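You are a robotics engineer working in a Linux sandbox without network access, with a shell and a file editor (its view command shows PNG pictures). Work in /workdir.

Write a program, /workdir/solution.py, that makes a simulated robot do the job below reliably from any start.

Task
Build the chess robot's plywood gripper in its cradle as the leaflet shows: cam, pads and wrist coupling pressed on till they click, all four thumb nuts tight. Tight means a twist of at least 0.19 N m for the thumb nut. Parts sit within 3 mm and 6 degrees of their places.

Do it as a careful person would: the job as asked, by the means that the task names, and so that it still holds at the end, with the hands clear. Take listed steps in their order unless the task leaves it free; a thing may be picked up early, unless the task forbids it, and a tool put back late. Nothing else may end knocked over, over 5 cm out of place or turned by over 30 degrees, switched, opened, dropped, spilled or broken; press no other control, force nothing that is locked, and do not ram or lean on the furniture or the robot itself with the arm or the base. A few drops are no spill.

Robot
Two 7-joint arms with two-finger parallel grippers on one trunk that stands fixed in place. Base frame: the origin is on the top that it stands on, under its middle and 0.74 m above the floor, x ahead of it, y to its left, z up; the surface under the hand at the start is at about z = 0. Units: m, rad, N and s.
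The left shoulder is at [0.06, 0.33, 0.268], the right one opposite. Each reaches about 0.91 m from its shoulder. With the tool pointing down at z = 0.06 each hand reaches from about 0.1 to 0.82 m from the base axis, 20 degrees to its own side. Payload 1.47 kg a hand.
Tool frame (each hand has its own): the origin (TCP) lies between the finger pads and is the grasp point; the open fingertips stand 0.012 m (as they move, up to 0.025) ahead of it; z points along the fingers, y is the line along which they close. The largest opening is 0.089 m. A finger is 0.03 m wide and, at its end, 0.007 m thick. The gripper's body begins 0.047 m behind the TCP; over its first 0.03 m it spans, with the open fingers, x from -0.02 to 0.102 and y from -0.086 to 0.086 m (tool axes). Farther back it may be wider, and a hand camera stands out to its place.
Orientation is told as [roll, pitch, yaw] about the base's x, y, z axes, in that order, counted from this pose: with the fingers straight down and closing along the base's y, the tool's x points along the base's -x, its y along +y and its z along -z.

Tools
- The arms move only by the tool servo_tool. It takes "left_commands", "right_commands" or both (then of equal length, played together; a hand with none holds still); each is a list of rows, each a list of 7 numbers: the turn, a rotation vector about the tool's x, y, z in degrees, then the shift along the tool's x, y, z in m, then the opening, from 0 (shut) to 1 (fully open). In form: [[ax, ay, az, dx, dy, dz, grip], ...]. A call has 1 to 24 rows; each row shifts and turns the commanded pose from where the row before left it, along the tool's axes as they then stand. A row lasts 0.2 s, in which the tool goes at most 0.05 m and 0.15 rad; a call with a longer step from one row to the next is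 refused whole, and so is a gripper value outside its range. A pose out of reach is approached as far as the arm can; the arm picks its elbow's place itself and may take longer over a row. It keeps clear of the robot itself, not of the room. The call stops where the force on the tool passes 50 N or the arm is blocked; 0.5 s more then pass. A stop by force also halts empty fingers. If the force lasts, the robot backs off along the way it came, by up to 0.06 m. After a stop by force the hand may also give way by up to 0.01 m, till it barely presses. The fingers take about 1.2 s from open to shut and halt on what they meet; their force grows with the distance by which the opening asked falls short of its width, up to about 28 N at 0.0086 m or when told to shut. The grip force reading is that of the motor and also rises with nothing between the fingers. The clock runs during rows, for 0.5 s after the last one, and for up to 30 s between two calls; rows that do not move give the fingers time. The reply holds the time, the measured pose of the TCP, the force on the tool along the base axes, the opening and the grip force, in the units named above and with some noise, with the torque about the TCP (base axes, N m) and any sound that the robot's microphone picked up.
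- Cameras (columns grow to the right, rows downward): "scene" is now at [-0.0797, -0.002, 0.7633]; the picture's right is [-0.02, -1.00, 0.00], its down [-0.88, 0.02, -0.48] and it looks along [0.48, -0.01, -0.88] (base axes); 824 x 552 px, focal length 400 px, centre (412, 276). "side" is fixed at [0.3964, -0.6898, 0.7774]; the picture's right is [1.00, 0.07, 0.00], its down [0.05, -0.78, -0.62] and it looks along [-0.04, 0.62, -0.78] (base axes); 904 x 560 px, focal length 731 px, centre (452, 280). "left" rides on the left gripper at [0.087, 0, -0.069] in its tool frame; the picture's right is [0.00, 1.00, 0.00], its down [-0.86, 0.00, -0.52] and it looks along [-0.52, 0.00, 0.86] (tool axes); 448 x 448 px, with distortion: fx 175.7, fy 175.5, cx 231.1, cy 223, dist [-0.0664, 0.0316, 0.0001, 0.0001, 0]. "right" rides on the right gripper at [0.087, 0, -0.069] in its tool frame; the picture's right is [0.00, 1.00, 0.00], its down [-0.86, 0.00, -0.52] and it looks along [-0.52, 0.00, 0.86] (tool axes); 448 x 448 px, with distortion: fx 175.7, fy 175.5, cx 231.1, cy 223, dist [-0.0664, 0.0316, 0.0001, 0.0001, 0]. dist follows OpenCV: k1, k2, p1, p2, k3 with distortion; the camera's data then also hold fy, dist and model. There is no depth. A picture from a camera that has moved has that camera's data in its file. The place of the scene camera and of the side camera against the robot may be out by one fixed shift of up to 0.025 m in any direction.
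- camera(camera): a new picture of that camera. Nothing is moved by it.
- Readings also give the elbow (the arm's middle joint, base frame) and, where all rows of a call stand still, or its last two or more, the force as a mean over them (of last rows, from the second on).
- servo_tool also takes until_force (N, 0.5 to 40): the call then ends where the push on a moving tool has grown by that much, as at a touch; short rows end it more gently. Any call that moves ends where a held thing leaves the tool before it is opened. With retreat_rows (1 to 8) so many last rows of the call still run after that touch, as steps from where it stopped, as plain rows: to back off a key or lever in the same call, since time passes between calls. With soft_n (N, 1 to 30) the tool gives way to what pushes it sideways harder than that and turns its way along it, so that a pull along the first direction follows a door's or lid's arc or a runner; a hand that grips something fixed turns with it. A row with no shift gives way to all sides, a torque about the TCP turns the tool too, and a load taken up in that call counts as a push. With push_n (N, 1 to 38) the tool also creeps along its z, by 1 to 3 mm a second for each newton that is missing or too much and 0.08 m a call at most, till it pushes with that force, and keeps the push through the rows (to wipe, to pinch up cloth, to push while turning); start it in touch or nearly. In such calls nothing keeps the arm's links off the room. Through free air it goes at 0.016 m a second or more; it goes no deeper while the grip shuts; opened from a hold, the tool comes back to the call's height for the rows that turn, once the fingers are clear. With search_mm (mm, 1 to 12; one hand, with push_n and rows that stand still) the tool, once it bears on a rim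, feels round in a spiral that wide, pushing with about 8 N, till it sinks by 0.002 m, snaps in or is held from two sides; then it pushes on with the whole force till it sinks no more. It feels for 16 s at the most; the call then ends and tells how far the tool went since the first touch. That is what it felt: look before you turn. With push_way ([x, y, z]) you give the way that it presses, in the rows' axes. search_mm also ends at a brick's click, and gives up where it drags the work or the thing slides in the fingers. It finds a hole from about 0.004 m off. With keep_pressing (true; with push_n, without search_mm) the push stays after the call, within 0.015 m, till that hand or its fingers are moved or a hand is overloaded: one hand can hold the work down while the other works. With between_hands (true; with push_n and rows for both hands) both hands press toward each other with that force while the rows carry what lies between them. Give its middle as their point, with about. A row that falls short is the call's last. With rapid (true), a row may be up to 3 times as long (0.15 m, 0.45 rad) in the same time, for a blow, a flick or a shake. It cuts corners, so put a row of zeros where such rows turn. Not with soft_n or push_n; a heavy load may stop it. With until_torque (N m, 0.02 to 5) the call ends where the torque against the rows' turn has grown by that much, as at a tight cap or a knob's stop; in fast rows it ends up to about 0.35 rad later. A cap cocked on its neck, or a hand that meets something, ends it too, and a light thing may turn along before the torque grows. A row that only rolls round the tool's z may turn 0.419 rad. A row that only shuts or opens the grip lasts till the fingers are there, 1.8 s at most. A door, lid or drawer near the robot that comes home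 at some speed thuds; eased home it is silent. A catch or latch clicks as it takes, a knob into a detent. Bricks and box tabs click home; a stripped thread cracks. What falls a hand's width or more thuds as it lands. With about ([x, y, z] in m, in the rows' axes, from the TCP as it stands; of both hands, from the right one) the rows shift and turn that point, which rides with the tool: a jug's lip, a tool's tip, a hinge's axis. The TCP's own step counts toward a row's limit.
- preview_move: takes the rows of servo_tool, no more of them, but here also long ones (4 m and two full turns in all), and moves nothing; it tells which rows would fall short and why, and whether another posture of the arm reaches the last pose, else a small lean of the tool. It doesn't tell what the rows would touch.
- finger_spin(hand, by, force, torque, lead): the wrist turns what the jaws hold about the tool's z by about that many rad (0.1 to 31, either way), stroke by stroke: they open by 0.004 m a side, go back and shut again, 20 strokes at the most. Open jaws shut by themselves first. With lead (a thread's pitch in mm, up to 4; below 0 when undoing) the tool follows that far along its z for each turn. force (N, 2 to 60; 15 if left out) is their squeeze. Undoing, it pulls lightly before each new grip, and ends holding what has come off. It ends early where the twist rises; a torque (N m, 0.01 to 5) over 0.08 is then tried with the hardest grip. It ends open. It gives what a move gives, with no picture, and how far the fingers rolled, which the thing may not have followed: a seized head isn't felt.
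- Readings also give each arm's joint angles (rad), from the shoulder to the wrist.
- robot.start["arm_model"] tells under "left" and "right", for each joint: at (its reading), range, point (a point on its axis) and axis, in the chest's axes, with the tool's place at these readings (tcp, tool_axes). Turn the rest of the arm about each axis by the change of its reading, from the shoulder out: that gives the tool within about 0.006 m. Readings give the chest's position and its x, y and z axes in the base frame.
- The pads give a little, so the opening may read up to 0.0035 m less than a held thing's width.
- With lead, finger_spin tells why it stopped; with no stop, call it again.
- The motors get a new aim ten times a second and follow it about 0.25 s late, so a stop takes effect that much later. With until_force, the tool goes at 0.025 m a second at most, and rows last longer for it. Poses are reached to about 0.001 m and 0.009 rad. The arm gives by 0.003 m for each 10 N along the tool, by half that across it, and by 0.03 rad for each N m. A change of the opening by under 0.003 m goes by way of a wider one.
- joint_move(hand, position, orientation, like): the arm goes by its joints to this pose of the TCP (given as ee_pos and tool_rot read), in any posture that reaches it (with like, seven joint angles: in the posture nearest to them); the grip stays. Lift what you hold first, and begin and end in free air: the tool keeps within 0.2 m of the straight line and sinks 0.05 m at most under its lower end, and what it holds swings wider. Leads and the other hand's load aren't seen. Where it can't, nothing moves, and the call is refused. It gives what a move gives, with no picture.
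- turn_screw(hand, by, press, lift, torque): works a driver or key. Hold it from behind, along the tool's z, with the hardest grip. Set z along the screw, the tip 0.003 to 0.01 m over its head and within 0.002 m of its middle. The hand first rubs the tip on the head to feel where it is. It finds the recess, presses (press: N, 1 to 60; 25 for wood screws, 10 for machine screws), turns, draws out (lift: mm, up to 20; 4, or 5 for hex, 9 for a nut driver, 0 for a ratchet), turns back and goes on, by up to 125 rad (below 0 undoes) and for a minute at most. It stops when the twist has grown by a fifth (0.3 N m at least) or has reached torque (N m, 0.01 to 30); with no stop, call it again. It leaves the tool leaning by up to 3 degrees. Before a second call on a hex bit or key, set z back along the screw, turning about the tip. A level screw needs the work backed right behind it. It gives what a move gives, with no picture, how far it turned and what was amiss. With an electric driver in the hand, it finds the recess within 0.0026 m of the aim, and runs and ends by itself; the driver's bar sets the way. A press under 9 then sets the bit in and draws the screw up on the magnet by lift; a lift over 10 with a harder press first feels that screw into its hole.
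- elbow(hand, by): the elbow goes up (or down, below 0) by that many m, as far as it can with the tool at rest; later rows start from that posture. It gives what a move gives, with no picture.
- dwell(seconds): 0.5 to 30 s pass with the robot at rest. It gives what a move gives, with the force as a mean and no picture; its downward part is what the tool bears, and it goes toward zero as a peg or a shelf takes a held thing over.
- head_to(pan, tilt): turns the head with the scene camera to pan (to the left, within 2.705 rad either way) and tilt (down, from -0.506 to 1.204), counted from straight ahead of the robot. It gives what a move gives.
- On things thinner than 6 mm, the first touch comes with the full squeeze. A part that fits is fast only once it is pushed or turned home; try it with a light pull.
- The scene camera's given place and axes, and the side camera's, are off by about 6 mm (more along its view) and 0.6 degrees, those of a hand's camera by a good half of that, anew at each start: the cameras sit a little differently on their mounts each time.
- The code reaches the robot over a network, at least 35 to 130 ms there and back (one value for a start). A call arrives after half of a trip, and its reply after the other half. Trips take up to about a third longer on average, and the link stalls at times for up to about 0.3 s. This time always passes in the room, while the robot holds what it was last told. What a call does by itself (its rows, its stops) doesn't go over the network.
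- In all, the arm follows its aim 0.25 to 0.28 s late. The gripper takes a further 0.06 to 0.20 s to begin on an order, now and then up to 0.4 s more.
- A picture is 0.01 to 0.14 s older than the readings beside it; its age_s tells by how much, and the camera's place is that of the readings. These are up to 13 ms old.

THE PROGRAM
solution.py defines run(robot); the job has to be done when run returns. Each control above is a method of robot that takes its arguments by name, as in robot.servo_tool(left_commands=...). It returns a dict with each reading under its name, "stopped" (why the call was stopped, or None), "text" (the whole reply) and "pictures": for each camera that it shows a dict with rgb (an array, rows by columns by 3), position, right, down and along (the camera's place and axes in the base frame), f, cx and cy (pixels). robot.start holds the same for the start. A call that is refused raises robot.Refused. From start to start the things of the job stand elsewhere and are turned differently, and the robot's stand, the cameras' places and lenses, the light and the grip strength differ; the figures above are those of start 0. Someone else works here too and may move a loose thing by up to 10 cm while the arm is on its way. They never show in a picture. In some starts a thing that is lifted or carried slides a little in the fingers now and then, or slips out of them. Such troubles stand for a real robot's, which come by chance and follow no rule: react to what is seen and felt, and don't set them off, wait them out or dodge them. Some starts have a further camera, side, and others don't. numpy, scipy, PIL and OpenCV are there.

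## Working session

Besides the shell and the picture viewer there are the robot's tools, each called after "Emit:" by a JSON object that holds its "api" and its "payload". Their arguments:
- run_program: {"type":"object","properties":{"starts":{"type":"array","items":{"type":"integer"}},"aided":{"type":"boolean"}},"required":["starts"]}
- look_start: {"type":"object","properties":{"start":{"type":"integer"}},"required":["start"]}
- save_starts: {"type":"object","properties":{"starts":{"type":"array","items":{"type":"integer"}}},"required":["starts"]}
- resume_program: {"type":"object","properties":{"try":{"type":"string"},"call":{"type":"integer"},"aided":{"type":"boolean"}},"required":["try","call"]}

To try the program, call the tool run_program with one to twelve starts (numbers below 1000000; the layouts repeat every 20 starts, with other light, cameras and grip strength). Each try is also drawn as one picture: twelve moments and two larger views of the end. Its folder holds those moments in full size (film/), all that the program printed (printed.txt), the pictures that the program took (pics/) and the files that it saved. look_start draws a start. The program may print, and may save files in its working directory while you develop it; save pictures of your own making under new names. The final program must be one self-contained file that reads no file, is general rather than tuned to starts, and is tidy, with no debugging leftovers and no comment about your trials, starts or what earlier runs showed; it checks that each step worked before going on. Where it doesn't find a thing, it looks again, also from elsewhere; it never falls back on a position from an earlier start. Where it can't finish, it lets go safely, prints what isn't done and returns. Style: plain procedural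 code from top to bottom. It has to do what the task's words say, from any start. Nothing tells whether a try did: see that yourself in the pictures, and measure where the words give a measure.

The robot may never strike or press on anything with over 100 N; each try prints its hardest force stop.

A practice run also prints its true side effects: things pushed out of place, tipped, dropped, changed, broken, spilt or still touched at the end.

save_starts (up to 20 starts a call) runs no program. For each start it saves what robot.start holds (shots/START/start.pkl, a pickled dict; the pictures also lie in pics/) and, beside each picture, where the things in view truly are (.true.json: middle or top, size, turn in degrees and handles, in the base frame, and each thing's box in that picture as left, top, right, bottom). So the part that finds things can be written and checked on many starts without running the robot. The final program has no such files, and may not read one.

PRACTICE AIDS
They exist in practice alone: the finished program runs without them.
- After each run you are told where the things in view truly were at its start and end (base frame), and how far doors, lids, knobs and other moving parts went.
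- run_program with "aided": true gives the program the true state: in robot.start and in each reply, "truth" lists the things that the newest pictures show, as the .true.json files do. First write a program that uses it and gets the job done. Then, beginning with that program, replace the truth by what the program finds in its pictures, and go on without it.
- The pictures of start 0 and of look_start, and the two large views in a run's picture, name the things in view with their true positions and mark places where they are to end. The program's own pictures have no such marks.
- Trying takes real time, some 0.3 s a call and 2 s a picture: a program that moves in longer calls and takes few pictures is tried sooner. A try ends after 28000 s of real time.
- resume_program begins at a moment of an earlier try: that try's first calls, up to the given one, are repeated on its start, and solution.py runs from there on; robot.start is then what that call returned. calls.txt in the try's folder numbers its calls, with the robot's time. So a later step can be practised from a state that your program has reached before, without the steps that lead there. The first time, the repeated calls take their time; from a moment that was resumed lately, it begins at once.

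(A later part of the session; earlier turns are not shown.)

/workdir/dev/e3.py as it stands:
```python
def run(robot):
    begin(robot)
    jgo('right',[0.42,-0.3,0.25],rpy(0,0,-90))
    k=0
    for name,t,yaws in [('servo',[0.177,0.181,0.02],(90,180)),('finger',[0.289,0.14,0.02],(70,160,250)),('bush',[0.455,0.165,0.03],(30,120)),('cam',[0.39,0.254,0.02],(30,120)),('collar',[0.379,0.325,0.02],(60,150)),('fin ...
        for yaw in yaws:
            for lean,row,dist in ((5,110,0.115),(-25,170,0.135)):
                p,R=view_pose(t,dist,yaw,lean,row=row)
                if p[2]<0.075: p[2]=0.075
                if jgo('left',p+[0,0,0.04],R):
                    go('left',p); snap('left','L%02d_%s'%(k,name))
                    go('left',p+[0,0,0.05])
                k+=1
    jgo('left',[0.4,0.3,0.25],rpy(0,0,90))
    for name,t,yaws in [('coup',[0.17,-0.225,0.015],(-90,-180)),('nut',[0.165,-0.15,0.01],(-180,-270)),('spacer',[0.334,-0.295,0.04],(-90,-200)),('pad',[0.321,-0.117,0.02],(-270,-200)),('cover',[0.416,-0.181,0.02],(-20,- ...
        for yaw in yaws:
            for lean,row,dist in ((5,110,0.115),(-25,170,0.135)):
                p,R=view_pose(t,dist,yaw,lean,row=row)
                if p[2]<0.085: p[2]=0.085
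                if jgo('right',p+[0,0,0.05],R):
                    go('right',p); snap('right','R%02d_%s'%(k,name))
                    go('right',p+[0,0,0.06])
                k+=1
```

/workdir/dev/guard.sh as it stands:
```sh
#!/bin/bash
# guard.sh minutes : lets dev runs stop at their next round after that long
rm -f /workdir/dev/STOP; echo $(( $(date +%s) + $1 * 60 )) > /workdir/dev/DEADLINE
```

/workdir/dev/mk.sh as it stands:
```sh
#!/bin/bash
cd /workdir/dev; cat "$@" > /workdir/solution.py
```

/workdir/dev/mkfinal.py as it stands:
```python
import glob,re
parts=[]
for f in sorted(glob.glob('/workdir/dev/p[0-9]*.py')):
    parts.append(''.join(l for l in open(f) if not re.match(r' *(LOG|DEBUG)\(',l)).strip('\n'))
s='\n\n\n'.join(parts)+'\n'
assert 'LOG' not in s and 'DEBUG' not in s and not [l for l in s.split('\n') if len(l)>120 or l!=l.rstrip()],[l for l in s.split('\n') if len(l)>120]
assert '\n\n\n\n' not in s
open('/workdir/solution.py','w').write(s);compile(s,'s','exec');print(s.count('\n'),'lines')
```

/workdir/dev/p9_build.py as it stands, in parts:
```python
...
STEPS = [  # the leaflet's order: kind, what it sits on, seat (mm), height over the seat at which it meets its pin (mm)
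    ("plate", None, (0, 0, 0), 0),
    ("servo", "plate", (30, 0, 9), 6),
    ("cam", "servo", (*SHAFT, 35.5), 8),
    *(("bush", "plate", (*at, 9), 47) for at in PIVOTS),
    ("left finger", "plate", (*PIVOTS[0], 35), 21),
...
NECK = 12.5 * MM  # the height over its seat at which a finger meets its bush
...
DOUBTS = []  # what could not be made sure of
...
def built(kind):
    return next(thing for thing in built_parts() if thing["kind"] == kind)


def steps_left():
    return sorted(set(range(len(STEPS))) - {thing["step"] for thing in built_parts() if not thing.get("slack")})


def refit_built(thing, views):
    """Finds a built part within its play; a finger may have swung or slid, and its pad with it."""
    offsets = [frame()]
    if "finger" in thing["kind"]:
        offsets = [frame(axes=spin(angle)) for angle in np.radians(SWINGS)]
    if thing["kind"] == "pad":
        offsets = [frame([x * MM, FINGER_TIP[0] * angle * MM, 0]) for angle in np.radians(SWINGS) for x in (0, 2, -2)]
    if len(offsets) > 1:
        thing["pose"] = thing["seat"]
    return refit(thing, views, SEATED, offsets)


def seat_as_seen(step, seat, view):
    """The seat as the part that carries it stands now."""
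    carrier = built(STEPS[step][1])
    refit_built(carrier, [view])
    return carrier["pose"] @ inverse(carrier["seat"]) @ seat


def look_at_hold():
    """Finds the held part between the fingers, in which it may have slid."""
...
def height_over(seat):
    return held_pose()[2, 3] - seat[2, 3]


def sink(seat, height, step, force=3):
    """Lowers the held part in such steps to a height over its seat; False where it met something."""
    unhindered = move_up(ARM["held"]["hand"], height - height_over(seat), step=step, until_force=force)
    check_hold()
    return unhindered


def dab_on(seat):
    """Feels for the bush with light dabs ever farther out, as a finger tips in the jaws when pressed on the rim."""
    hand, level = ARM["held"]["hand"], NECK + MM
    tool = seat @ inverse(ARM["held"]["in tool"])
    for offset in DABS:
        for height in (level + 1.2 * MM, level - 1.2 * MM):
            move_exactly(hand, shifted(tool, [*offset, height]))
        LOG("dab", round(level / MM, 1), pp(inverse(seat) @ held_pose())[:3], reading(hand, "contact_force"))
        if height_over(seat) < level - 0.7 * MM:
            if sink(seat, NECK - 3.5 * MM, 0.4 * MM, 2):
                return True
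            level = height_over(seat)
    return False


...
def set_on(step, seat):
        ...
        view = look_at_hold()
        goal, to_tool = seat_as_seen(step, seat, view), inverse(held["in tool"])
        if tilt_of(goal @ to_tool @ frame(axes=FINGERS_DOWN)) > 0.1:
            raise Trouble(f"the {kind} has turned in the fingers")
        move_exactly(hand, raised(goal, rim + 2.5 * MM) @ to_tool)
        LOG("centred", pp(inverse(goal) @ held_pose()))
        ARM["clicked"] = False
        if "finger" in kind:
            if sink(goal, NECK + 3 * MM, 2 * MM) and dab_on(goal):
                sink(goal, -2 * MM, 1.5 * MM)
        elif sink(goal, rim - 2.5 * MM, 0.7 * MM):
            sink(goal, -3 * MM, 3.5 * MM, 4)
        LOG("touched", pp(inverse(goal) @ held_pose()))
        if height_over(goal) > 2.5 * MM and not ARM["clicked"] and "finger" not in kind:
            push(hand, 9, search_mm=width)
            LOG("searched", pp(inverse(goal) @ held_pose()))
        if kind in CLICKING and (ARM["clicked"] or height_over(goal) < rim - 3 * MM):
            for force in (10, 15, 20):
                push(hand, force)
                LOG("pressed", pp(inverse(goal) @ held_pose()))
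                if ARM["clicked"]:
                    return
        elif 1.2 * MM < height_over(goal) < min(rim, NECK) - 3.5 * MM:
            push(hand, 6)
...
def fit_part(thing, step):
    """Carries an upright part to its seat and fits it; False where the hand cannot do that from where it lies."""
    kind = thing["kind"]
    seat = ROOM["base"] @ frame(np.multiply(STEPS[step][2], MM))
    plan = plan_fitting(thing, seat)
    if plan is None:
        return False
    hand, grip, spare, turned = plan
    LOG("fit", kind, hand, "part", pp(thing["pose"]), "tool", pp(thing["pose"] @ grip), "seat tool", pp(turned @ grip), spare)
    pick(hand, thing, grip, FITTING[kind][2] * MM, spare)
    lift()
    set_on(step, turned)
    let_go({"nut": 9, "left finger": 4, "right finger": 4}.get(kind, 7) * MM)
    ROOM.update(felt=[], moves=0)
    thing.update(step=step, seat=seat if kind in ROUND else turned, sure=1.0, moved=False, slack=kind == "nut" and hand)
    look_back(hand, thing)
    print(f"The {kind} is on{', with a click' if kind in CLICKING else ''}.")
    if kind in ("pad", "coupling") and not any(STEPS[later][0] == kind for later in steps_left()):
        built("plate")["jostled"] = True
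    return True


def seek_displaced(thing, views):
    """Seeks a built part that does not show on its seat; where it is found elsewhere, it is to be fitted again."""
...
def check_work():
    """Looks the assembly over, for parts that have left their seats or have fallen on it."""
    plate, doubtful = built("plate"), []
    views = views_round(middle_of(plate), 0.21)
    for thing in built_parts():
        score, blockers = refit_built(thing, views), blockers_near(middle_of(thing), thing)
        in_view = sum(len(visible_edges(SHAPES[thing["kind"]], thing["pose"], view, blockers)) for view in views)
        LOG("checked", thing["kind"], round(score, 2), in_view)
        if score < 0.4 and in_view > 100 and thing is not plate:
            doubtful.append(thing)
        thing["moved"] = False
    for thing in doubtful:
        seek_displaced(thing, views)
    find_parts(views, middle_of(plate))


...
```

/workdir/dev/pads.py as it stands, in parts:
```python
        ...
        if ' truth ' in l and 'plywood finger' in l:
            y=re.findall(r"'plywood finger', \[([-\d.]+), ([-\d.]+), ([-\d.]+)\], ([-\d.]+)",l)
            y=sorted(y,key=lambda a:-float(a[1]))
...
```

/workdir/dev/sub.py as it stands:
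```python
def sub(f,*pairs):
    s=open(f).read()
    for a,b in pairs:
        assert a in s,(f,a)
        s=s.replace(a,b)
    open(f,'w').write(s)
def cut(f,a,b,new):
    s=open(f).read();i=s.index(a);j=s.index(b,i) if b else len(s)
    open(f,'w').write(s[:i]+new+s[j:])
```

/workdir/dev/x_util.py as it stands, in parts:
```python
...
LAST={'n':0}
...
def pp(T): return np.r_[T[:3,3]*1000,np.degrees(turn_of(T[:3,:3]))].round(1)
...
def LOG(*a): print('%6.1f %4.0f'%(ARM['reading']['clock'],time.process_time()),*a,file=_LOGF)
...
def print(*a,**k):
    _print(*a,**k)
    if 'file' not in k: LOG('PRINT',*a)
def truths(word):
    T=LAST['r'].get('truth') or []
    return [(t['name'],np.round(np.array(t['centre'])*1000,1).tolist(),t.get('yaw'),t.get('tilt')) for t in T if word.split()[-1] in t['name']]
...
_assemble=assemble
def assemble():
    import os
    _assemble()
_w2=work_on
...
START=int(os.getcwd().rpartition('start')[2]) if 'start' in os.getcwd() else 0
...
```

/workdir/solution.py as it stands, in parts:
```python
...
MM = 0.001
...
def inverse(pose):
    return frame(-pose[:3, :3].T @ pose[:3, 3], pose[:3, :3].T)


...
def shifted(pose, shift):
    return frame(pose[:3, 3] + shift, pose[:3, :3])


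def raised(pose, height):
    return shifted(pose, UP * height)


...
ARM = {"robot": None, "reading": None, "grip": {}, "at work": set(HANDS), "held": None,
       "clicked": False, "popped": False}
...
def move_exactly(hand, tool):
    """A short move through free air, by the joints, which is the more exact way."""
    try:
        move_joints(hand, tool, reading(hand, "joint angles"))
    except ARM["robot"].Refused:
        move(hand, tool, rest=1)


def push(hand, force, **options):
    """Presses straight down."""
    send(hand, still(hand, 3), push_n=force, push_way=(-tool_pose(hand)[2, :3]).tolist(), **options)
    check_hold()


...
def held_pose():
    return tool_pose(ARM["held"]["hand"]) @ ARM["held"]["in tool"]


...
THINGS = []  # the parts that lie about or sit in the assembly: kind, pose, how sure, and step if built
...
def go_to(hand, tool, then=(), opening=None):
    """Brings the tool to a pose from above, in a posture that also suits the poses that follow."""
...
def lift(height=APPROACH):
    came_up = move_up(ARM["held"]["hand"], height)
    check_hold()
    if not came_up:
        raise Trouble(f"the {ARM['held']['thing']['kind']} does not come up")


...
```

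```bash
cd /workdir/dev; cat > /tmp/ed.py <<'E'
from sub import *
sub('p9_build.py',
('''def dab_on(seat):
    """Feels for the bush with light dabs ever farther out, as a finger tips in the jaws when pressed on the rim."""
    hand, level = ARM["held"]["hand"], NECK + MM
''','''def dab_on(seat, level):
    """Feels for a pin that ends at about this level with light dabs ever farther out; True once the part is on it.

    Circling under pressure would tip a finger in the jaws, or drag it about by the pin for its pad.
    """
    hand, depth = ARM["held"]["hand"], level - 4.5 * MM
'''),
('''            if sink(seat, NECK - 3.5 * MM, 0.4 * MM, 2):
                return True
            level = height_over(seat)
    return False
''','''            if sink(seat, depth, 0.4 * MM, 2) or ARM["clicked"]:
                return True
            level = height_over(seat)
    lift(7 * MM)
    return False
'''),
('''and dab_on(goal):''','''and dab_on(goal, NECK + MM):'''),
('''        elif sink(goal, rim - 2.5 * MM, 0.7 * MM):''','''        elif sink(goal, rim - 4.5 * MM, 0.7 * MM):'''),
('''            push(hand, 9, search_mm=width)
            LOG("searched"''','''            if kind != "pad":
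                push(hand, 9, search_mm=width)
            elif dab_on(goal, height_over(goal)):
                sink(goal, -2 * MM, 1.5 * MM, 4)
            LOG("searched"'''),
('''        built("plate")["jostled"] = True
    return True
''','''        built("plate")["jostled"] = True
    if STEPS[min(steps_left(), default=0)][0] == "cover":  # the last chance to see the parts under it
        built("plate")["moved"] = True
    return True
'''),
('''        thing["pose"] = thing["seat"]


def check_work''','''        thing.update(pose=thing["seat"], unseen=not on_seat)


def check_work'''),
('''        thing["moved"] = False
    for thing in doubtful''','''        thing.update(moved=False, unseen=score < 0.4 and thing.get("unseen"))
    for thing in doubtful'''),
('''        assemble()
        print("The gripper''','''        assemble()
        DOUBTS.extend(f"a {thing['kind']} does not show in its place" for thing in THINGS if thing.get("unseen"))
        print("The gripper'''),
)
E
PYTHONPATH=. python /tmp/ed.py; diff old7/p9_build.py p9_build.py
cat > e15.py <<'E'
_set_on2=set_on
def set_on(step,seat):
    held=ARM['held'];hand=held['hand'];rng=np.random.default_rng(START+step);rim=STEPS[step][3]*MM
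    if held['thing']['kind']=='pad' and not LAST.get(step):
        LAST[step]=True
        go_to(hand, raised(seat, rim + 7 * MM) @ inverse(held["in tool"]), [seat @ inverse(held["in tool"])])
        built("plate")["moved"] = True
        for r in (0.8,1.2,1.6):
            view=look_at_hold();a=rng.uniform(0,6.28);off=np.array([np.cos(a),np.sin(a),0])*r*MM
            true=seat_as_seen(step,seat,view);goal=shifted(true,off)
            LOG('TRIAL',(off/MM).round(1),truths('finger'),truths('pad'),truths('collar'))
            move_exactly(hand, raised(goal, rim + 2.5 * MM) @ inverse(held['in tool']))
            ARM['clicked']=False
            ok=sink(goal, rim - 4.5 * MM, 0.7 * MM);LOG('first',ok,pp(inverse(true)@held_pose()))
            if not ok: ok=dab_on(goal,height_over(goal));LOG('dabbed',ok,pp(inverse(true)@held_pose()))
            lift(rim + 7 * MM - height_over(goal))
    _set_on2(step,seat)
_w3=work_on
def work_on(step,mishaps):
    if STEPS[step][0]=='cover' and not built('plate').get('moved'): raise SystemExit
    _w3(step,mishaps)
E
./guard.sh 36; ./mk.sh p[0-9]*.py x_util.py e15.py; python -c "import ast;ast.parse(open('/workdir/solution.py').read())"; grep -n "SystemError\|except Exception" p9_build.py
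```

```text
114,116c114,119
< def dab_on(seat):
<     """Feels for the bush with light dabs ever farther out, as a finger tips in the jaws when pressed on the rim."""
<     hand, level = ARM["held"]["hand"], NECK + MM
---
> def dab_on(seat, level):
>     """Feels for a pin that ends at about this level with light dabs ever farther out; True once the part is on it.
> 
>     Circling under pressure would tip a finger in the jaws, or drag it about by the pin for its pad.
>     """
>     hand, depth = ARM["held"]["hand"], level - 4.5 * MM
123c126
<             if sink(seat, NECK - 3.5 * MM, 0.4 * MM, 2):
---
>             if sink(seat, depth, 0.4 * MM, 2) or ARM["clicked"]:
125a129
>     lift(7 * MM)
163c167
<             if sink(goal, NECK + 3 * MM, 2 * MM) and dab_on(goal):
---
>             if sink(goal, NECK + 3 * MM, 2 * MM) and dab_on(goal, NECK + MM):
165c169
<         elif sink(goal, rim - 2.5 * MM, 0.7 * MM):
---
>         elif sink(goal, rim - 4.5 * MM, 0.7 * MM):
169c173,176
<             push(hand, 9, search_mm=width)
---
>             if kind != "pad":
>                 push(hand, 9, search_mm=width)
>             elif dab_on(goal, height_over(goal)):
>                 sink(goal, -2 * MM, 1.5 * MM, 4)
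279a287,288
>     if STEPS[min(steps_left(), default=0)][0] == "cover":  # the last chance to see the parts under it
>         built("plate")["moved"] = True
294c303
<         thing["pose"] = thing["seat"]
---
>         thing.update(pose=thing["seat"], unseen=not on_seat)
307c316
<         thing["moved"] = False
---
>         thing.update(moved=False, unseen=score < 0.4 and thing.get("unseen"))
446a456
>         DOUBTS.extend(f"a {thing['kind']} does not show in its place" for thing in THINGS if thing.get("unseen"))
49:        except Exception as trouble:
433:        except Exception as trouble:
444:    except Exception as trouble:
458:    except Exception as trouble:
```

Emit:
{"api": "run_program", "payload": {"starts": [255,253,254,247,248], "aided": true}}

```text
start 255: the program ran to its end; ended at 1442 s after 1184 calls; force stops 0; side effects: none; picture: runs/040_start255/film.png
truly, at the start (base frame, m): servo motor middle [0.558, 0.372, 0.017], turned 49.0 degrees; pivot bush middle [0.503, 0.174, 0.033], turned 159.0 degrees; plywood finger middle [0.272, 0.071, 0.026], turned -166.0 degrees; collar middle [0.505, 0.256, 0.019], turned -119.0 degrees; pivot bush middle [0.393, 0.499, 0.019], turned -170.0 degrees; plywood finger middle [0.416, 0.339, 0.026], turned -111.0 degrees; collar middle [0.293, 0.441, 0.019], turned -100.0 degrees; spacer middle [0.207, -0.083, 0.025], turned 124.0 degrees; spacer middle [0.366, 0.185, 0.039], turned -145.0 degrees; spacer middle [0.51, -0.282, 0.039], turned -91.0 degrees; spacer middle [0.169, -0.104, 0.025], turned -176.0 degrees; cover plate middle [0.443, -0.151, 0.026], turned -103.0 degrees; oval cam middle [0.257, 0.319, 0.02], turned -77.0 degrees; grip pad middle [0.208, 0.035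, 0.007], turned 105.0 degrees; grip pad middle [0.197, 0.328, 0.007], turned -118.0 degrees; thumb nut middle [0.323, -0.27, 0.021], turned -33.0 degrees
truly, at the end (base frame, m): servo motor middle [0.451, 0.077, 0.04], turned -90.0 degrees; pivot bush middle [0.388, 0.052, 0.042], turned 172.0 degrees; plywood finger middle [0.376, 0.099, 0.061], turned -82.0 degrees; collar middle [0.4, 0.101, 0.066], turned -136.0 degrees; pivot bush middle [0.4, 0.101, 0.042], turned 178.0 degrees; plywood finger middle [0.29, -0.144, 0.026], turned 155.0 degrees; collar middle [0.303, 0.166, 0.023], turned -41.0 degrees; spacer middle [0.207, -0.083, 0.025], turned 124.0 degrees; spacer middle [0.366, 0.185, 0.039], turned -145.0 degrees; spacer middle [0.51, -0.282, 0.039], turned -91.0 degrees; spacer middle [0.169, -0.104, 0.025], turned -176.0 degrees; cover plate middle [0.443, -0.151, 0.026], turned -103.0 degrees; oval cam middle [0.441, 0.077, 0.056], turned -90.0 degrees; grip pad middle [0.272, -0.122, 0.021], turned 164.0 degrees; grip pad middle [0.303, 0.088, 0.068], turned -3.0 degrees; thumb nut middle [0.323, -0.27, 0.021], turned -33.0 degrees
The servo is on.
The cam is on, with a click.
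The bush is on.
The bush is on.
The left finger is on.
The right finger is on.
The collar is on.
The collar is on.
Trying again, as the fingers missed the pad.
The pad is on, with a click.
Trying again, as the pad does not click this way up.
Trying again, as the right finger does not go on.
Trying again, as dev stop.
Trying again, as dev stop.
Trying again, as dev stop.
Trying again, as dev stop.
Trying again, as dev stop.
Trying again, as dev stop.
Trying again, as dev stop.
Trying again, as dev stop.
Trying again, as dev stop.
Trying again, as dev stop.
Trying again, as dev stop.
Stopped, as the right finger could not be fitted.  Not done: right finger, collar, pad, spacer, spacer, spacer, spacer, cover, nut, nut, nut, nut, coupling.

start 253: the program ran to its end; ended at 1274 s after 919 calls; force stops 0; side effects: none; picture: runs/040_start253/film.png
truly, at the start (base frame, m): servo motor middle [0.495, 0.339, 0.031], turned 34.0 degrees; pivot bush middle [0.3, 0.306, 0.033], turned -61.0 degrees; plywood finger middle [0.203, -0.001, 0.018], turned -172.0 degrees; collar middle [0.501, 0.153, 0.019], turned 101.0 degrees; pivot bush middle [0.305, 0.163, 0.033], turned -175.0 degrees; plywood finger middle [0.404, 0.126, 0.026], turned 149.0 degrees; collar middle [0.272, 0.393, 0.005], turned -118.0 degrees; spacer middle [0.212, -0.169, 0.025], turned 171.0 degrees; spacer middle [0.206, -0.333, 0.025], turned -135.0 degrees; spacer middle [0.355, -0.205, 0.039], turned -164.0 degrees; spacer middle [0.548, -0.3, 0.025], turned 52.0 degrees; cover plate middle [0.439, -0.199, 0.026], turned -90.0 degrees; oval cam middle [0.242, 0.214, 0.02], turned 73.0 degrees; grip pad middle [0.309, -0.104, 0.021], turned -41.0 degrees; grip pad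 middle [0.447, 0.355, 0.021], turned -5.0 degrees; thumb nut middle [0.17, -0.258, 0.007], turned 142.0 degrees
truly, at the end (base frame, m): servo motor middle [0.451, -0.024, 0.04], turned -90.0 degrees; pivot bush middle [0.4, 0.0, 0.042], turned -82.0 degrees; plywood finger middle [0.375, 0.001, 0.061], turned -90.0 degrees; collar middle [0.4, 0.0, 0.066], turned 43.0 degrees; pivot bush middle [0.401, -0.048, 0.042], turned -158.0 degrees; plywood finger middle [0.376, -0.05, 0.061], turned -91.0 degrees; collar middle [0.4, -0.048, 0.066], turned 37.0 degrees; spacer middle [0.375, 0.021, 0.048], turned 155.0 degrees; spacer middle [0.375, -0.069, 0.048], turned 87.0 degrees; spacer middle [0.465, 0.021, 0.048], turned 67.0 degrees; spacer middle [0.466, -0.069, 0.048], turned -159.0 degrees; cover plate middle [0.439, -0.199, 0.026], turned -90.0 degrees; oval cam middle [0.441, -0.024, 0.056], turned 91.0 degrees; grip pad middle [0.302, 0.0, 0.068], turned 21.0 degrees; grip pad middle [0.303, -0.047, 0.068], turned -20.0 degrees; thumb nut middle [0.17, -0.258, 0.007], turned 142.0 degrees
The servo is on.
The cam is on, with a click.
The bush is on.
The bush is on.
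The left finger is on.
The right finger is on.
The collar is on.
The collar is on.
The pad is on, with a click.
The pad is on, with a click.
The spacer is on.
The spacer is on.
The spacer is on.
The spacer is on.
CRASH assemble
    work_on(step, mishaps[step])
    ~~~~~~~^^^^^^^^^^^^^^^^^^^^^
  File "solution.py", line 2290, in work_on
    if STEPS[step][0]=='cover' and not built('plate').get('moved'): raise SystemExit
                                                                    ^^^^^^^^^^^^^^^^
SystemExit

start 254: the program ran to its end; ended at 1271 s after 972 calls; force stops 0; side effects: none; picture: runs/040_start254/film.png
truly, at the start (base frame, m): servo motor middle [0.463, 0.1, 0.031], turned 173.0 degrees; pivot bush middle [0.195, 0.393, 0.033], turned -135.0 degrees; plywood finger middle [0.343, 0.413, 0.025], turned 175.0 degrees; collar middle [0.158, 0.216, 0.009], turned -64.0 degrees; pivot bush middle [0.278, 0.272, 0.033], turned 15.0 degrees; plywood finger middle [0.409, 0.219, 0.026], turned 171.0 degrees; collar middle [0.414, 0.396, 0.019], turned -102.0 degrees; spacer middle [0.252, -0.066, 0.039], turned 2.0 degrees; spacer middle [0.327, -0.265, 0.039], turned -74.0 degrees; spacer middle [0.431, -0.365, 0.025], turned -65.0 degrees; spacer middle [0.185, -0.034, 0.039], turned 107.0 degrees; cover plate middle [0.389, -0.149, 0.026], turned -90.0 degrees; oval cam middle [0.217, 0.145, 0.02], turned 163.0 degrees; grip pad middle [0.177, 0.258, 0.021], turned -90.0 degrees; grip pad middle [0.136, 0.168, 0.007], turned -23.0 degrees; thumb nut middle [0.194, 0.022, 0.021], turned 1.0 degrees
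truly, at the end (base frame, m): servo motor middle [0.401, 0.027, 0.04], turned -90.0 degrees; pivot bush middle [0.337, 0.002, 0.042], turned 108.0 degrees; plywood finger middle [0.326, 0.052, 0.061], turned -89.0 degrees; collar middle [0.274, 0.027, 0.019], turned 41.0 degrees; pivot bush middle [0.351, 0.051, 0.042], turned 10.0 degrees; plywood finger middle [0.303, 0.016, 0.072], turned -111.0 degrees; collar middle [0.351, 0.05, 0.066], turned -87.0 degrees; spacer middle [0.252, -0.066, 0.039], turned 2.0 degrees; spacer middle [0.327, -0.265, 0.039], turned -74.0 degrees; spacer middle [0.431, -0.365, 0.025], turned -65.0 degrees; spacer middle [0.185, -0.034, 0.039], turned 107.0 degrees; cover plate middle [0.389, -0.149, 0.026], turned -90.0 degrees; oval cam middle [0.391, 0.027, 0.056], turned 91.0 degrees; grip pad middle [0.382, -0.254, 0.021], turned -16.0 degrees; grip pad middle [0.253, 0.049, 0.068], turned -53.0 degrees; thumb nut middle [0.194, 0.022, 0.021], turned 1.0 degrees
The servo is on.
The cam is on, with a click.
The bush is on.
The bush is on.
The left finger is on.
The right finger is on.
The collar is on.
The collar is on.
The pad is on, with a click.
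Trying again, as the pad is not where it was seen.
Trying again, as the pad does not go on.
Trying again, as dev stop.
Trying again, as dev stop.
Trying again, as dev stop.
Trying again, as dev stop.
Trying again, as dev stop.
Trying again, as dev stop.
Trying again, as dev stop.
Trying again, as dev stop.
Trying again, as dev stop.
Trying again, as dev stop.
Trying again, as dev stop.
Trying again, as dev stop.
Stopped, as the right finger could not be fitted.  Not done: right finger, collar, pad, spacer, spacer, spacer, spacer, cover, nut, nut, nut, nut, coupling.

start 247: the program ran to its end; ended at 1377 s after 971 calls; force stops 0; side effects: none; picture: runs/040_start247/film.png
truly, at the start (base frame, m): servo motor middle [0.542, 0.232, 0.017], turned 19.0 degrees; pivot bush middle [0.291, 0.349, 0.033], turned -74.0 degrees; plywood finger middle [0.407, 0.183, 0.026], turned -101.0 degrees; collar middle [0.469, 0.324, 0.019], turned -109.0 degrees; pivot bush middle [0.446, 0.254, 0.033], turned -69.0 degrees; plywood finger middle [0.386, 0.1, 0.026], turned -90.0 degrees; collar middle [0.472, 0.398, 0.005], turned 39.0 degrees; spacer middle [0.376, -0.419, 0.025], turned 28.0 degrees; spacer middle [0.187, -0.126, 0.025], turned -99.0 degrees; spacer middle [0.171, -0.233, 0.025], turned 36.0 degrees; spacer middle [0.282, -0.043, 0.039], turned -166.0 degrees; cover plate middle [0.445, -0.224, 0.026], turned -170.0 degrees; oval cam middle [0.222, 0.295, 0.02], turned 125.0 degrees; grip pad middle [0.19, 0.231, 0.007], turned 113.0 degrees; grip pad middle [0.34, -0.095, 0.021], turned -93.0 degrees; thumb nut middle [0.333, -0.175, 0.021], turned 71.0 degrees
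truly, at the end (base frame, m): servo motor middle [0.452, -0.023, 0.04], turned -90.0 degrees; pivot bush middle [0.402, -0.048, 0.042], turned 106.0 degrees; plywood finger middle [0.377, 0.002, 0.061], turned -89.0 degrees; collar middle [0.402, 0.001, 0.066], turned 175.0 degrees; pivot bush middle [0.402, 0.001, 0.042], turned -101.0 degrees; plywood finger middle [0.377, -0.05, 0.061], turned -90.0 degrees; collar middle [0.402, -0.047, 0.066], turned 71.0 degrees; spacer middle [0.376, -0.419, 0.025], turned 28.0 degrees; spacer middle [0.466, 0.022, 0.048], turned 127.0 degrees; spacer middle [0.171, -0.233, 0.025], turned 36.0 degrees; spacer middle [0.466, -0.069, 0.048], turned -22.0 degrees; cover plate middle [0.445, -0.224, 0.026], turned -170.0 degrees; oval cam middle [0.442, -0.023, 0.056], turned -91.0 degrees; grip pad middle [0.304, -0.049, 0.068], turned 173.0 degrees; grip pad middle [0.304, -0.001, 0.068], turned -34.0 degrees; thumb nut middle [0.333, -0.175, 0.021], turned 71.0 degrees
The servo is on.
The cam is on, with a click.
The bush is on.
The bush is on.
The left finger is on.
The right finger is on.
The collar is on.
The collar is on.
Trying again, as the pad does not click this way up.
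The pad is on, with a click.
The pad is on, with a click.
Trying again, as the fingers met something on their way down.
The spacer is on.
The spacer is on.
Trying again, as dev stop.
Trying again, as dev stop.
Trying again, as dev stop.
Trying again, as dev stop.
Trying again, as dev stop.
Trying again, as dev stop.
Trying again, as dev stop.
Trying again, as dev stop.
Trying again, as dev stop.
Trying again, as dev stop.
Trying again, as dev stop.
Trying again, as dev stop.
Stopped, as the spacer could not be fitted.  Not done: spacer, spacer, cover, nut, nut, nut, nut, coupling.

start 248: the program ran to its end; ended at 0 s after 0 calls; force stops 0; side effects: none; picture: runs/040_start248/film.png
truly, at the start (base frame, m): servo motor middle [0.505, 0.397, 0.017], turned -57.0 degrees; pivot bush middle [0.359, 0.407, 0.019], turned 155.0 degrees; plywood finger middle [0.263, 0.207, 0.026], turned -61.0 degrees; collar middle [0.46, 0.119, 0.019], turned -18.0 degrees; pivot bush middle [0.422, 0.345, 0.033], turned 42.0 degrees; plywood finger middle [0.165, -0.1, 0.012], turned -5.0 degrees; collar middle [0.235, 0.327, 0.019], turned 134.0 degrees; spacer middle [0.233, -0.041, 0.039], turned -25.0 degrees; spacer middle [0.397, -0.359, 0.039], turned -150.0 degrees; spacer middle [0.26, -0.35, 0.039], turned 82.0 degrees; spacer middle [0.312, -0.106, 0.039], turned -103.0 degrees; cover plate middle [0.439, -0.199, 0.026], turned -90.0 degrees; oval cam middle [0.343, 0.09, 0.02], turned 153.0 degrees; grip pad middle [0.517, 0.264, 0.021], turned -137.0 degrees; grip pad middle [0.21, 0.097, 0.008], turned -70.0 degrees; thumb nut middle [0.315, -0.157, 0.021], turned 59.0 degrees
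truly, at the end (base frame, m): servo motor middle [0.505, 0.397, 0.017], turned -57.0 degrees; pivot bush middle [0.359, 0.407, 0.019], turned 155.0 degrees; plywood finger middle [0.263, 0.207, 0.026], turned -61.0 degrees; collar middle [0.46, 0.119, 0.019], turned -18.0 degrees; pivot bush middle [0.422, 0.345, 0.033], turned 42.0 degrees; plywood finger middle [0.165, -0.1, 0.012], turned -5.0 degrees; collar middle [0.235, 0.327, 0.019], turned 134.0 degrees; spacer middle [0.233, -0.041, 0.039], turned -25.0 degrees; spacer middle [0.397, -0.359, 0.039], turned -150.0 degrees; spacer middle [0.26, -0.35, 0.039], turned 82.0 degrees; spacer middle [0.312, -0.106, 0.039], turned -103.0 degrees; cover plate middle [0.439, -0.199, 0.026], turned -90.0 degrees; oval cam middle [0.343, 0.09, 0.02], turned 153.0 degrees; grip pad middle [0.517, 0.264, 0.021], turned -137.0 degrees; grip pad middle [0.21, 0.097, 0.008], turned -70.0 degrees; thumb nut middle [0.315, -0.157, 0.021], turned 59.0 degrees
Looking from elsewhere, as the left arm does not get out of the way.
Looking from elsewhere, as the left arm does not get out of the way.
Looking from elsewhere, as the left arm does not get out of the way.
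Looking from elsewhere, as the left arm does not get out of the way.
Looking from elsewhere, as the left arm does not get out of the way.
Looking from elsewhere, as the left arm does not get out of the way.
Looking from elsewhere, as the left arm does not get out of the way.
Looking from elsewhere, as the left arm does not get out of the way.
Looking from elsewhere, as the left arm does not get out of the way.
Looking from elsewhere, as the left arm does not get out of the way.
Looking anew, as index 0 is out of bounds for axis 0 with size 0.
Looking from elsewhere, as the left arm does not get out of the way.
Looking from elsewhere, as the left arm does not get out of the way.
Looking from elsewhere, as the left arm does not get out of the way.
Looking from elsewhere, as the left arm does not get out of the way.
Looking from elsewhere, as the left arm does not get out of the way.
Looking from elsewhere, as the left arm does not get out of the way.
Looking from elsewhere, as the left arm does not get out of the way.
Looking from elsewhere, as the left arm does not get out of the way.
Looking from elsewhere, as the left arm does not get out of the way.
Looking from elsewhere, as the left arm does not get out of the way.
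Looking anew, as index 0 is out of bounds for axis 0 with size 0.
Looking from elsewhere, as the left arm does not get out of the way.
Looking from elsewhere, as the left arm does not get out of the way.
Looking from elsewhere, as the left arm does not get out of the way.
Looking from elsewhere, as the left arm does not get out of the way.
Looking from elsewhere, as the left arm does not get out of the way.
Looking from elsewhere, as the left arm does not get out of the way.
Looking from elsewhere, as the left arm does not get out of the way.
Looking from elsewhere, as the left arm does not get out of the way.
Looking from elsewhere, as the left arm does not get out of the way.
Looking from elsewhere, as the left arm does not get out of the way.
Looking anew, as index 0 is out of bounds for axis 0 with size 0.
Stopped, as the workplace is not to be made out.  Not done: plate, servo, cam, bush, bush, left finger, right finger, collar, collar, pad, pad, spacer, spacer, spacer, spacer, cover, nut, nut, nut, nut, coupling.
```

```bash
cd /workdir/dev; cp final_039.py ../solution.py; for s in 255; do awk '/fit pad/{n++} n>=2' ../runs/040_start$s/log.txt | grep -v "refit\| found " | sed -e 's/\["stopped in row . (.* hand): the force on the tool changed by as much.*$/[touch]/' -e 's/  */ /g' -e 's/\[ /[/g' -e "s/'plywood finger', //g; s/'grip pad', //g; s/'collar', //g" | cut -c1-260 | head -120; done
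```

```text
 583.6 23 fit pad right part [291. -125.3 14. -0. -0. -0.2] tool [291. -125.3 42. 0.3 180. -0. ] seat tool [302.9 99.2 89. 23.4 178.5 0. ] 0.016
 597.0 23 closed 0.0 0.018000000000000002 [-0.4 0.4 -0.1 -0.1 0. -0.2]
 598.4 23 PRINT Trying again, as the fingers missed the pad.
 598.4 23 ==== step 9 pad round 14 calls 420
 627.6 24 look round pad [0.2915 -0.125 0.021 ] [74, 75, 76, 77, 78]
 627.6 24 ==== step 9 pad round 15 calls 442
 627.6 24 fit pad right part [296.9 -221.3 14. -0. -0. 0.3] tool [296.9 -221.3 42. -0.4 180. -0. ] seat tool [302.9 99.2 89. 23.4 178.5 0. ] 0.016
 641.5 25 closed 0.0178 0.018000000000000002 [-0. -0.1 0.4 0.1 -0.3 -0.1]
 648.3 25 TRIAL [-0.6 0.6 0. ] [([376.0, 103.0, 61.0], -91.0, 0), ([376.0, 51.0, 61.0], -90.0, 0)] [([208.0, 35.0, 7.0], 105.0, 0), ([303.0, 100.0, 86.0], -11.0, 0)] [([400.0, 101.0, 66.0], -135.0, 0), ([400.0, 52.0, 66.0], -86.0, 0)]
 652.0 25 first False [-0.7 0.9 10.4 -0.1 -0. 0.1]
 653.6 25 dab 10.4 [0.1 0.6 10.4] [0.4 0.1 1.2]
 655.2 25 dab 10.4 [0. 0.5 10.4] [-0.6 -0.8 2.4]
 656.8 25 dab 10.4 [1. 0.8 10.3] [-0.4 0.9 2.4]
 658.3 25 dab 10.4 [0.1 0.9 10.3] [-0.3 -0.6 2.5]
 659.9 25 dab 10.4 [-0.2 1.1 10.3] [-0.7 0. 3.1]
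 661.5 25 dab 10.4 [-0.3 0.1 10.2] [0.5 -0.9 2. ]
 663.0 25 dab 10.4 [-0.3 -0.1 10. ] [-0.4 -0.6 2.3]
 664.6 25 dab 10.4 [0.8 0.1 10.4] [-0.5 -0.5 1.3]
 666.9 25 dab 10.4 [1. 0.9 10.1] [-0.6 -0.7 1.5]
 669.2 25 dab 10.4 [0.8 1.4 10.2] [-0.4 -0.5 1.5]
 671.6 25 dab 10.4 [0.2 1.2 10.3] [0. -0.7 1.7]
 673.3 25 dab 10.4 [0.2 1.5 10.3] [0.2 0.1 1.9]
 675.0 25 dab 10.4 [-0.9 1. 10.4] [0.2 0.3 3.1]
 676.7 25 dab 10.4 [-1. 0.6 10.2] [0.1 -1.5 3.9]
 678.5 25 dab 10.4 [-1.1 -0.4 10.3] [0.1 -0.1 1.2]
 680.8 25 dab 10.4 [-0.9 -0.8 10.3] [-0.2 0.1 1.6]
 682.4 25 dab 10.4 [0. -1.3 10.3] [0.6 -0.6 2.1]
 683.9 25 dab 10.4 [0.3 -1.1 10.3] [-0.9 -0.7 2.4]
 685.5 25 dab 10.4 [0.5 -0.4 10.3] [0.2 0. 1.9]
 687.0 25 dab 10.4 [1.8 0.1 10.3] [-0.5 0.2 2.6]
 688.6 25 dab 10.4 [1.6 0.8 10.3] [0. -0.3 0.9]
 690.2 25 dab 10.4 [2. 1.9 10.3] [0.3 0. 1.8]
 691.7 25 dab 10.4 [0.9 1.7 10.4] [0.1 -0.4 1.6]
 693.3 25 dab 10.4 [0.2 1.8 10.2] [0.2 -1.3 1.8]
 694.9 25 dab 10.4 [-0.3 2. 10.3] [0.2 0. 1.8]
 697.2 25 dab 10.4 [-1.2 2. 10.3] [0. -0.8 4. ]
 699.5 25 dab 10.4 [-1.1 1.2 10.4] [-1.3 -0.6 1.7]
 701.1 25 dab 10.4 [-1.8 0.5 10.4] [0.2 0.8 2.7]
 702.6 25 dab 10.4 [-2.2 -0.3 10.3] [-0.2 -0.2 1.2]
 704.4 25 dab 10.4 [-0.9 -0.9 10.4] [-0.1 -0.3 1.7]
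 705.9 25 dab 10.4 [-0.7 -1.3 10.3] [-0.2 0.1 0.6]
 707.5 25 dab 10.4 [0.1 -1.6 10.3] [0.2 -0.5 1.3]
 709.2 25 dab 10.4 [1.1 -1.9 10.1] [0.1 -0.4 1.6]
 710.8 25 dab 10.4 [1.4 -0.9 10.4] [-0.5 -0.8 0.5]
 712.3 25 dab 10.4 [1.6 -0.7 10.2] [0.3 -1.2 2.4]
 714.1 25 dab 10.4 [1.7 0.5 10.3] [0. 0.4 1.5]
 714.8 25 dabbed False [1. 0.3 16.2 -0.1 -0. 0.1]
 715.6 25 TRIAL [-1.2 0.2 0. ] [([375.0, 101.0, 61.0], -87.0, 0), ([376.0, 51.0, 61.0], -90.0, 0)] [([208.0, 35.0, 7.0], 105.0, 0), ([303.0, 104.0, 87.0], -13.0, 0)] [([400.0, 101.0, 66.0], -135.0, 0), ([400.0, 52.0, 66.0], -86.0, 0)]
 719.8 25 first False [-0.5 0.4 9. -0. -0. 0. ]
 721.4 25 dab 9.0 [0. 0.8 9.6] [-0.3 -0.3 2.6]
 722.9 25 dab 9.0 [0.5 0.4 8.5] [0.4 0. -0.3]
 724.5 25 dab 9.0 [0.3 0.4 8. ] [0.4 -0.3 -0.1]
 726.9 25 dabbed True [-0.5 0.5 4.7 -0. -0. 0. ]
 727.6 25 TRIAL [-0.9 1.3 0. ] [([374.0, 101.0, 61.0], -87.0, 0), ([376.0, 51.0, 61.0], -90.0, 0)] [([208.0, 35.0, 7.0], 105.0, 0), ([302.0, 97.0, 85.0], -8.0, 0)] [([400.0, 101.0, 66.0], -136.0, 0), ([400.0, 52.0, 66.0], -86.0, 0)]
 731.5 25 first False [-0.8 1.2 10.5 -0. -0. 0.3]
 733.0 25 dab 10.5 [0.5 0.5 10.4] [0.5 -0.2 2.6]
 734.6 25 dab 10.5 [0.5 0.3 10.5] [-0.5 -0.1 1.8]
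 736.2 25 dab 10.5 [0.7 1. 10.5] [0.1 0.3 1.3]
 737.8 25 dab 10.5 [0.6 1.1 10.6] [-0.6 -0.4 3.2]
 740.1 25 dab 10.5 [-0.5 0.8 10.3] [-0.8 0.5 4.1]
 742.4 25 dab 10.5 [-0.4 -0.1 10.5] [-0.3 -0.3 1.6]
 744.0 25 dab 10.5 [-0.4 -0.4 10.5] [-0.3 -1.2 2. ]
 745.5 25 dab 10.5 [0.9 0.4 10.4] [-0.5 -0.4 1.8]
 747.1 25 dab 10.5 [1.7 0.9 10.4] [-0.8 0. 2.3]
 748.6 25 dab 10.5 [0.9 1.6 10.6] [-1.3 -0.2 1.2]
 750.2 25 dab 10.5 [0. 1.6 10.5] [-0.2 -0.2 1.2]
 751.8 25 dab 10.5 [-0.1 1.5 10.6] [-0.1 -0.3 1.7]
 754.1 25 dab 10.5 [-0.9 1.4 10.4] [-0.7 0.3 4.1]
 755.7 25 dab 10.5 [-1. 0.8 10.5] [-0.4 -0.8 3. ]
 757.2 25 dab 10.5 [-1.1 0.2 10.5] [0.2 -0.4 2.4]
 759.0 25 dab 10.5 [-1.2 -0.7 10.2] [-0.2 1. 3.2]
 760.7 25 dab 10.5 [-0.2 -0.9 10.7] [0.2 0.8 2.8]
 763.0 25 dab 10.5 [-0.1 -1.1 10.4] [-0.2 0.5 2.3]
 764.6 25 dab 10.5 [1.1 -0.5 10.6] [0.8 0.4 2.2]
 766.1 25 dab 10.5 [0.9 0.1 10.4] [-1.4 -0.3 2.4]
 767.7 25 dab 10.5 [2.1 0.8 10.4] [-0.9 -0.9 2.6]
 769.3 26 dab 10.5 [1.3 1.6 10.3] [0.2 0.6 1. ]
 770.8 26 dab 10.5 [1.2 2.1 10.5] [-0.5 -1.7 2.1]
 772.4 26 dab 10.5 [0.3 2.2 10.3] [0.5 -0.7 1.9]
 774.0 26 dab 10.5 [-0.1 2.2 10.5] [-0.1 -0.2 2.7]
 776.3 26 dab 10.5 [-1. 2. 10.2] [-0.1 -0.3 4.2]
 778.0 26 dab 10.5 [-1.2 0.7 10.3] [-0.7 0. 2.7]
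 779.6 26 dab 10.5 [-1.3 0.2 10.3] [0.1 -0.3 2.1]
 781.1 26 dab 10.5 [-1.6 -0.2 10.4] [-0.5 1.2 2. ]
 782.9 26 dab 10.5 [-1.6 -1.1 10.3] [0.2 0.1 3. ]
 784.6 26 dab 10.5 [-0.5 -1.3 10.3] [0.3 -0.4 3.5]
 786.3 26 dab 10.5 [-0.1 -1.8 10.4] [-0.4 -0.6 1.9]
 787.9 26 dab 10.5 [1.1 -1.4 10.5] [0.3 -0.3 1.7]
 791.0 26 dab 10.5 [0.9 -1.2 10.3] [0.2 -0.2 2.6]
 792.7 26 dab 10.5 [2.1 -1.1 10.4] [0.3 0.2 2. ]
 795.8 26 dab 10.5 [2.3 -0. 10.3] [0.2 0.1 2.2]
 796.6 26 dabbed False [1.1 0.2 15.6 -0. -0. 0.3]
 802.4 26 centred [-0.1 0.2 12.9 0. -0. -0.1]
 806.4 26 ! ['heard: snap', "stopped in row 3 (right hand): the force on the tool changed by as much as was asked; the commanded pose now lies on the row's line, as far along as the tool got"]
 806.4 26 touched [1.1 0.7 0.1 0. -0. -0.3]
 807.6 26 pressed [1.2 0.9 -0.1 0.2 -0.1 -0.3]
 810.0 26 truth [([208.0, 35.0, 7.0], 105.0, 0), ([304.0, 88.0, 68.0], -3.0, 0)] [([376.0, 99.0, 61.0], -82.0, 0), ([376.0, 51.0, 61.0], -90.0, 0), ([208.0, 35.0, 7.0], 105.0, 0), ([304.0, 88.0, 68.0], -3.0, 0)]
 810.0 26 PRINT The pad is on, with a click.
 810.0 26 ==== step 10 pad round 16 calls 630
 810.0 27 resettle pad right part [207.8 34.4 0. -0. -0. -0.1] z [-0. 0. 1.] to [-0. -0. 1.] tool [201.8 34.5 26. -0.2 -180. 0. ] in tool [-6. 0. 26. 0. 180. 0.] place [294. -130. 40.1 -155.9 90. -0. ] drop 0.0001399995145777766 0.016
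 822.7 27 closed 0.0172 0.018000000000000002 [0.2 0.1 -0.3 -0.1 0.1 -0.2]
 835.1 27 set down [0.3 -0.5 -0.5 -0.1 -0. 0.1] []
 837.3 27 ==== step 10 pad round 17 calls 645
 871.2 28 look round pad [0.2916 -0.1248 0.0216] [86, 87, 88, 89, 90]
 871.2 28 ==== step 10 pad round 18 calls 667
 871.2 29 fit pad right part [291.3 -124.9 14. -0. -0. 0.1] tool [291.3 -124.9 42. -0.1 180. -0. ] seat tool [303. 51.2 89. 46.5 173.9 0. ] 0.016
 884.7 29 closed 0.018 0.018000000000000002 [0.2 -0.3 -0. 0.2 -0.1 0.2]
 890.8 29 TRIAL [-0.3 0.7 0. ] [([376.0, 99.0, 61.0], -82.0, 0), ([376.0, 51.0, 61.0], -90.0, 0)] [([302.0, 52.0, 87.0], -160.0, 1), ([304.0, 88.0, 68.0], -3.0, 0)] [([400.0, 101.0, 66.0], -136.0, 0), ([400.0, 52.0, 66.0], -86.0, 0)]
 894.8 29 first False [-0.7 0.9 9. -0. -0.1 -0.1]
 896.3 29 dab 9.0 [0. 0.3 8. ] [-0.2 0.1 0.1]
 898.7 29 dabbed True [-0.6 0.5 4.5 -0. -0.1 -0.1]
 899.5 29 TRIAL [1. 0.6 0. ] [([376.0, 99.0, 61.0], -82.0, 0), ([375.0, 51.0, 61.0], -90.0, 0)] [([303.0, 54.0, 87.0], -161.0, 1), ([304.0, 88.0, 68.0], -3.0, 0)] [([400.0, 101.0, 66.0], -136.0, 0), ([400.0, 52.0, 66.0], -86.0, 0)]
 902.6 29 first False [1.1 1.7 11.7 0. -0.1 0. ]
 904.2 29 dab 11.7 [0.3 0.8 11.7] [0. -0.3 2.6]
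 905.8 29 dab 11.7 [0.4 0.2 11.6] [-0.6 -0.2 1.5]
 907.3 29 dab 11.7 [0.6 1.1 11.6] [0. 0.8 2.4]
 908.9 29 dab 11.7 [0.7 1.6 11.8] [0.6 0.6 1. ]
 911.2 29 dab 11.7 [-0.3 0.4 11.6] [-0.1 1. 1.4]
 914.3 29 dab 11.7 [-0.4 -0. 11.5] [0.5 1.2 2.5]
 916.6 29 dab 11.7 [-0.1 -0.1 11.5] [-0.8 0.3 2.2]
```

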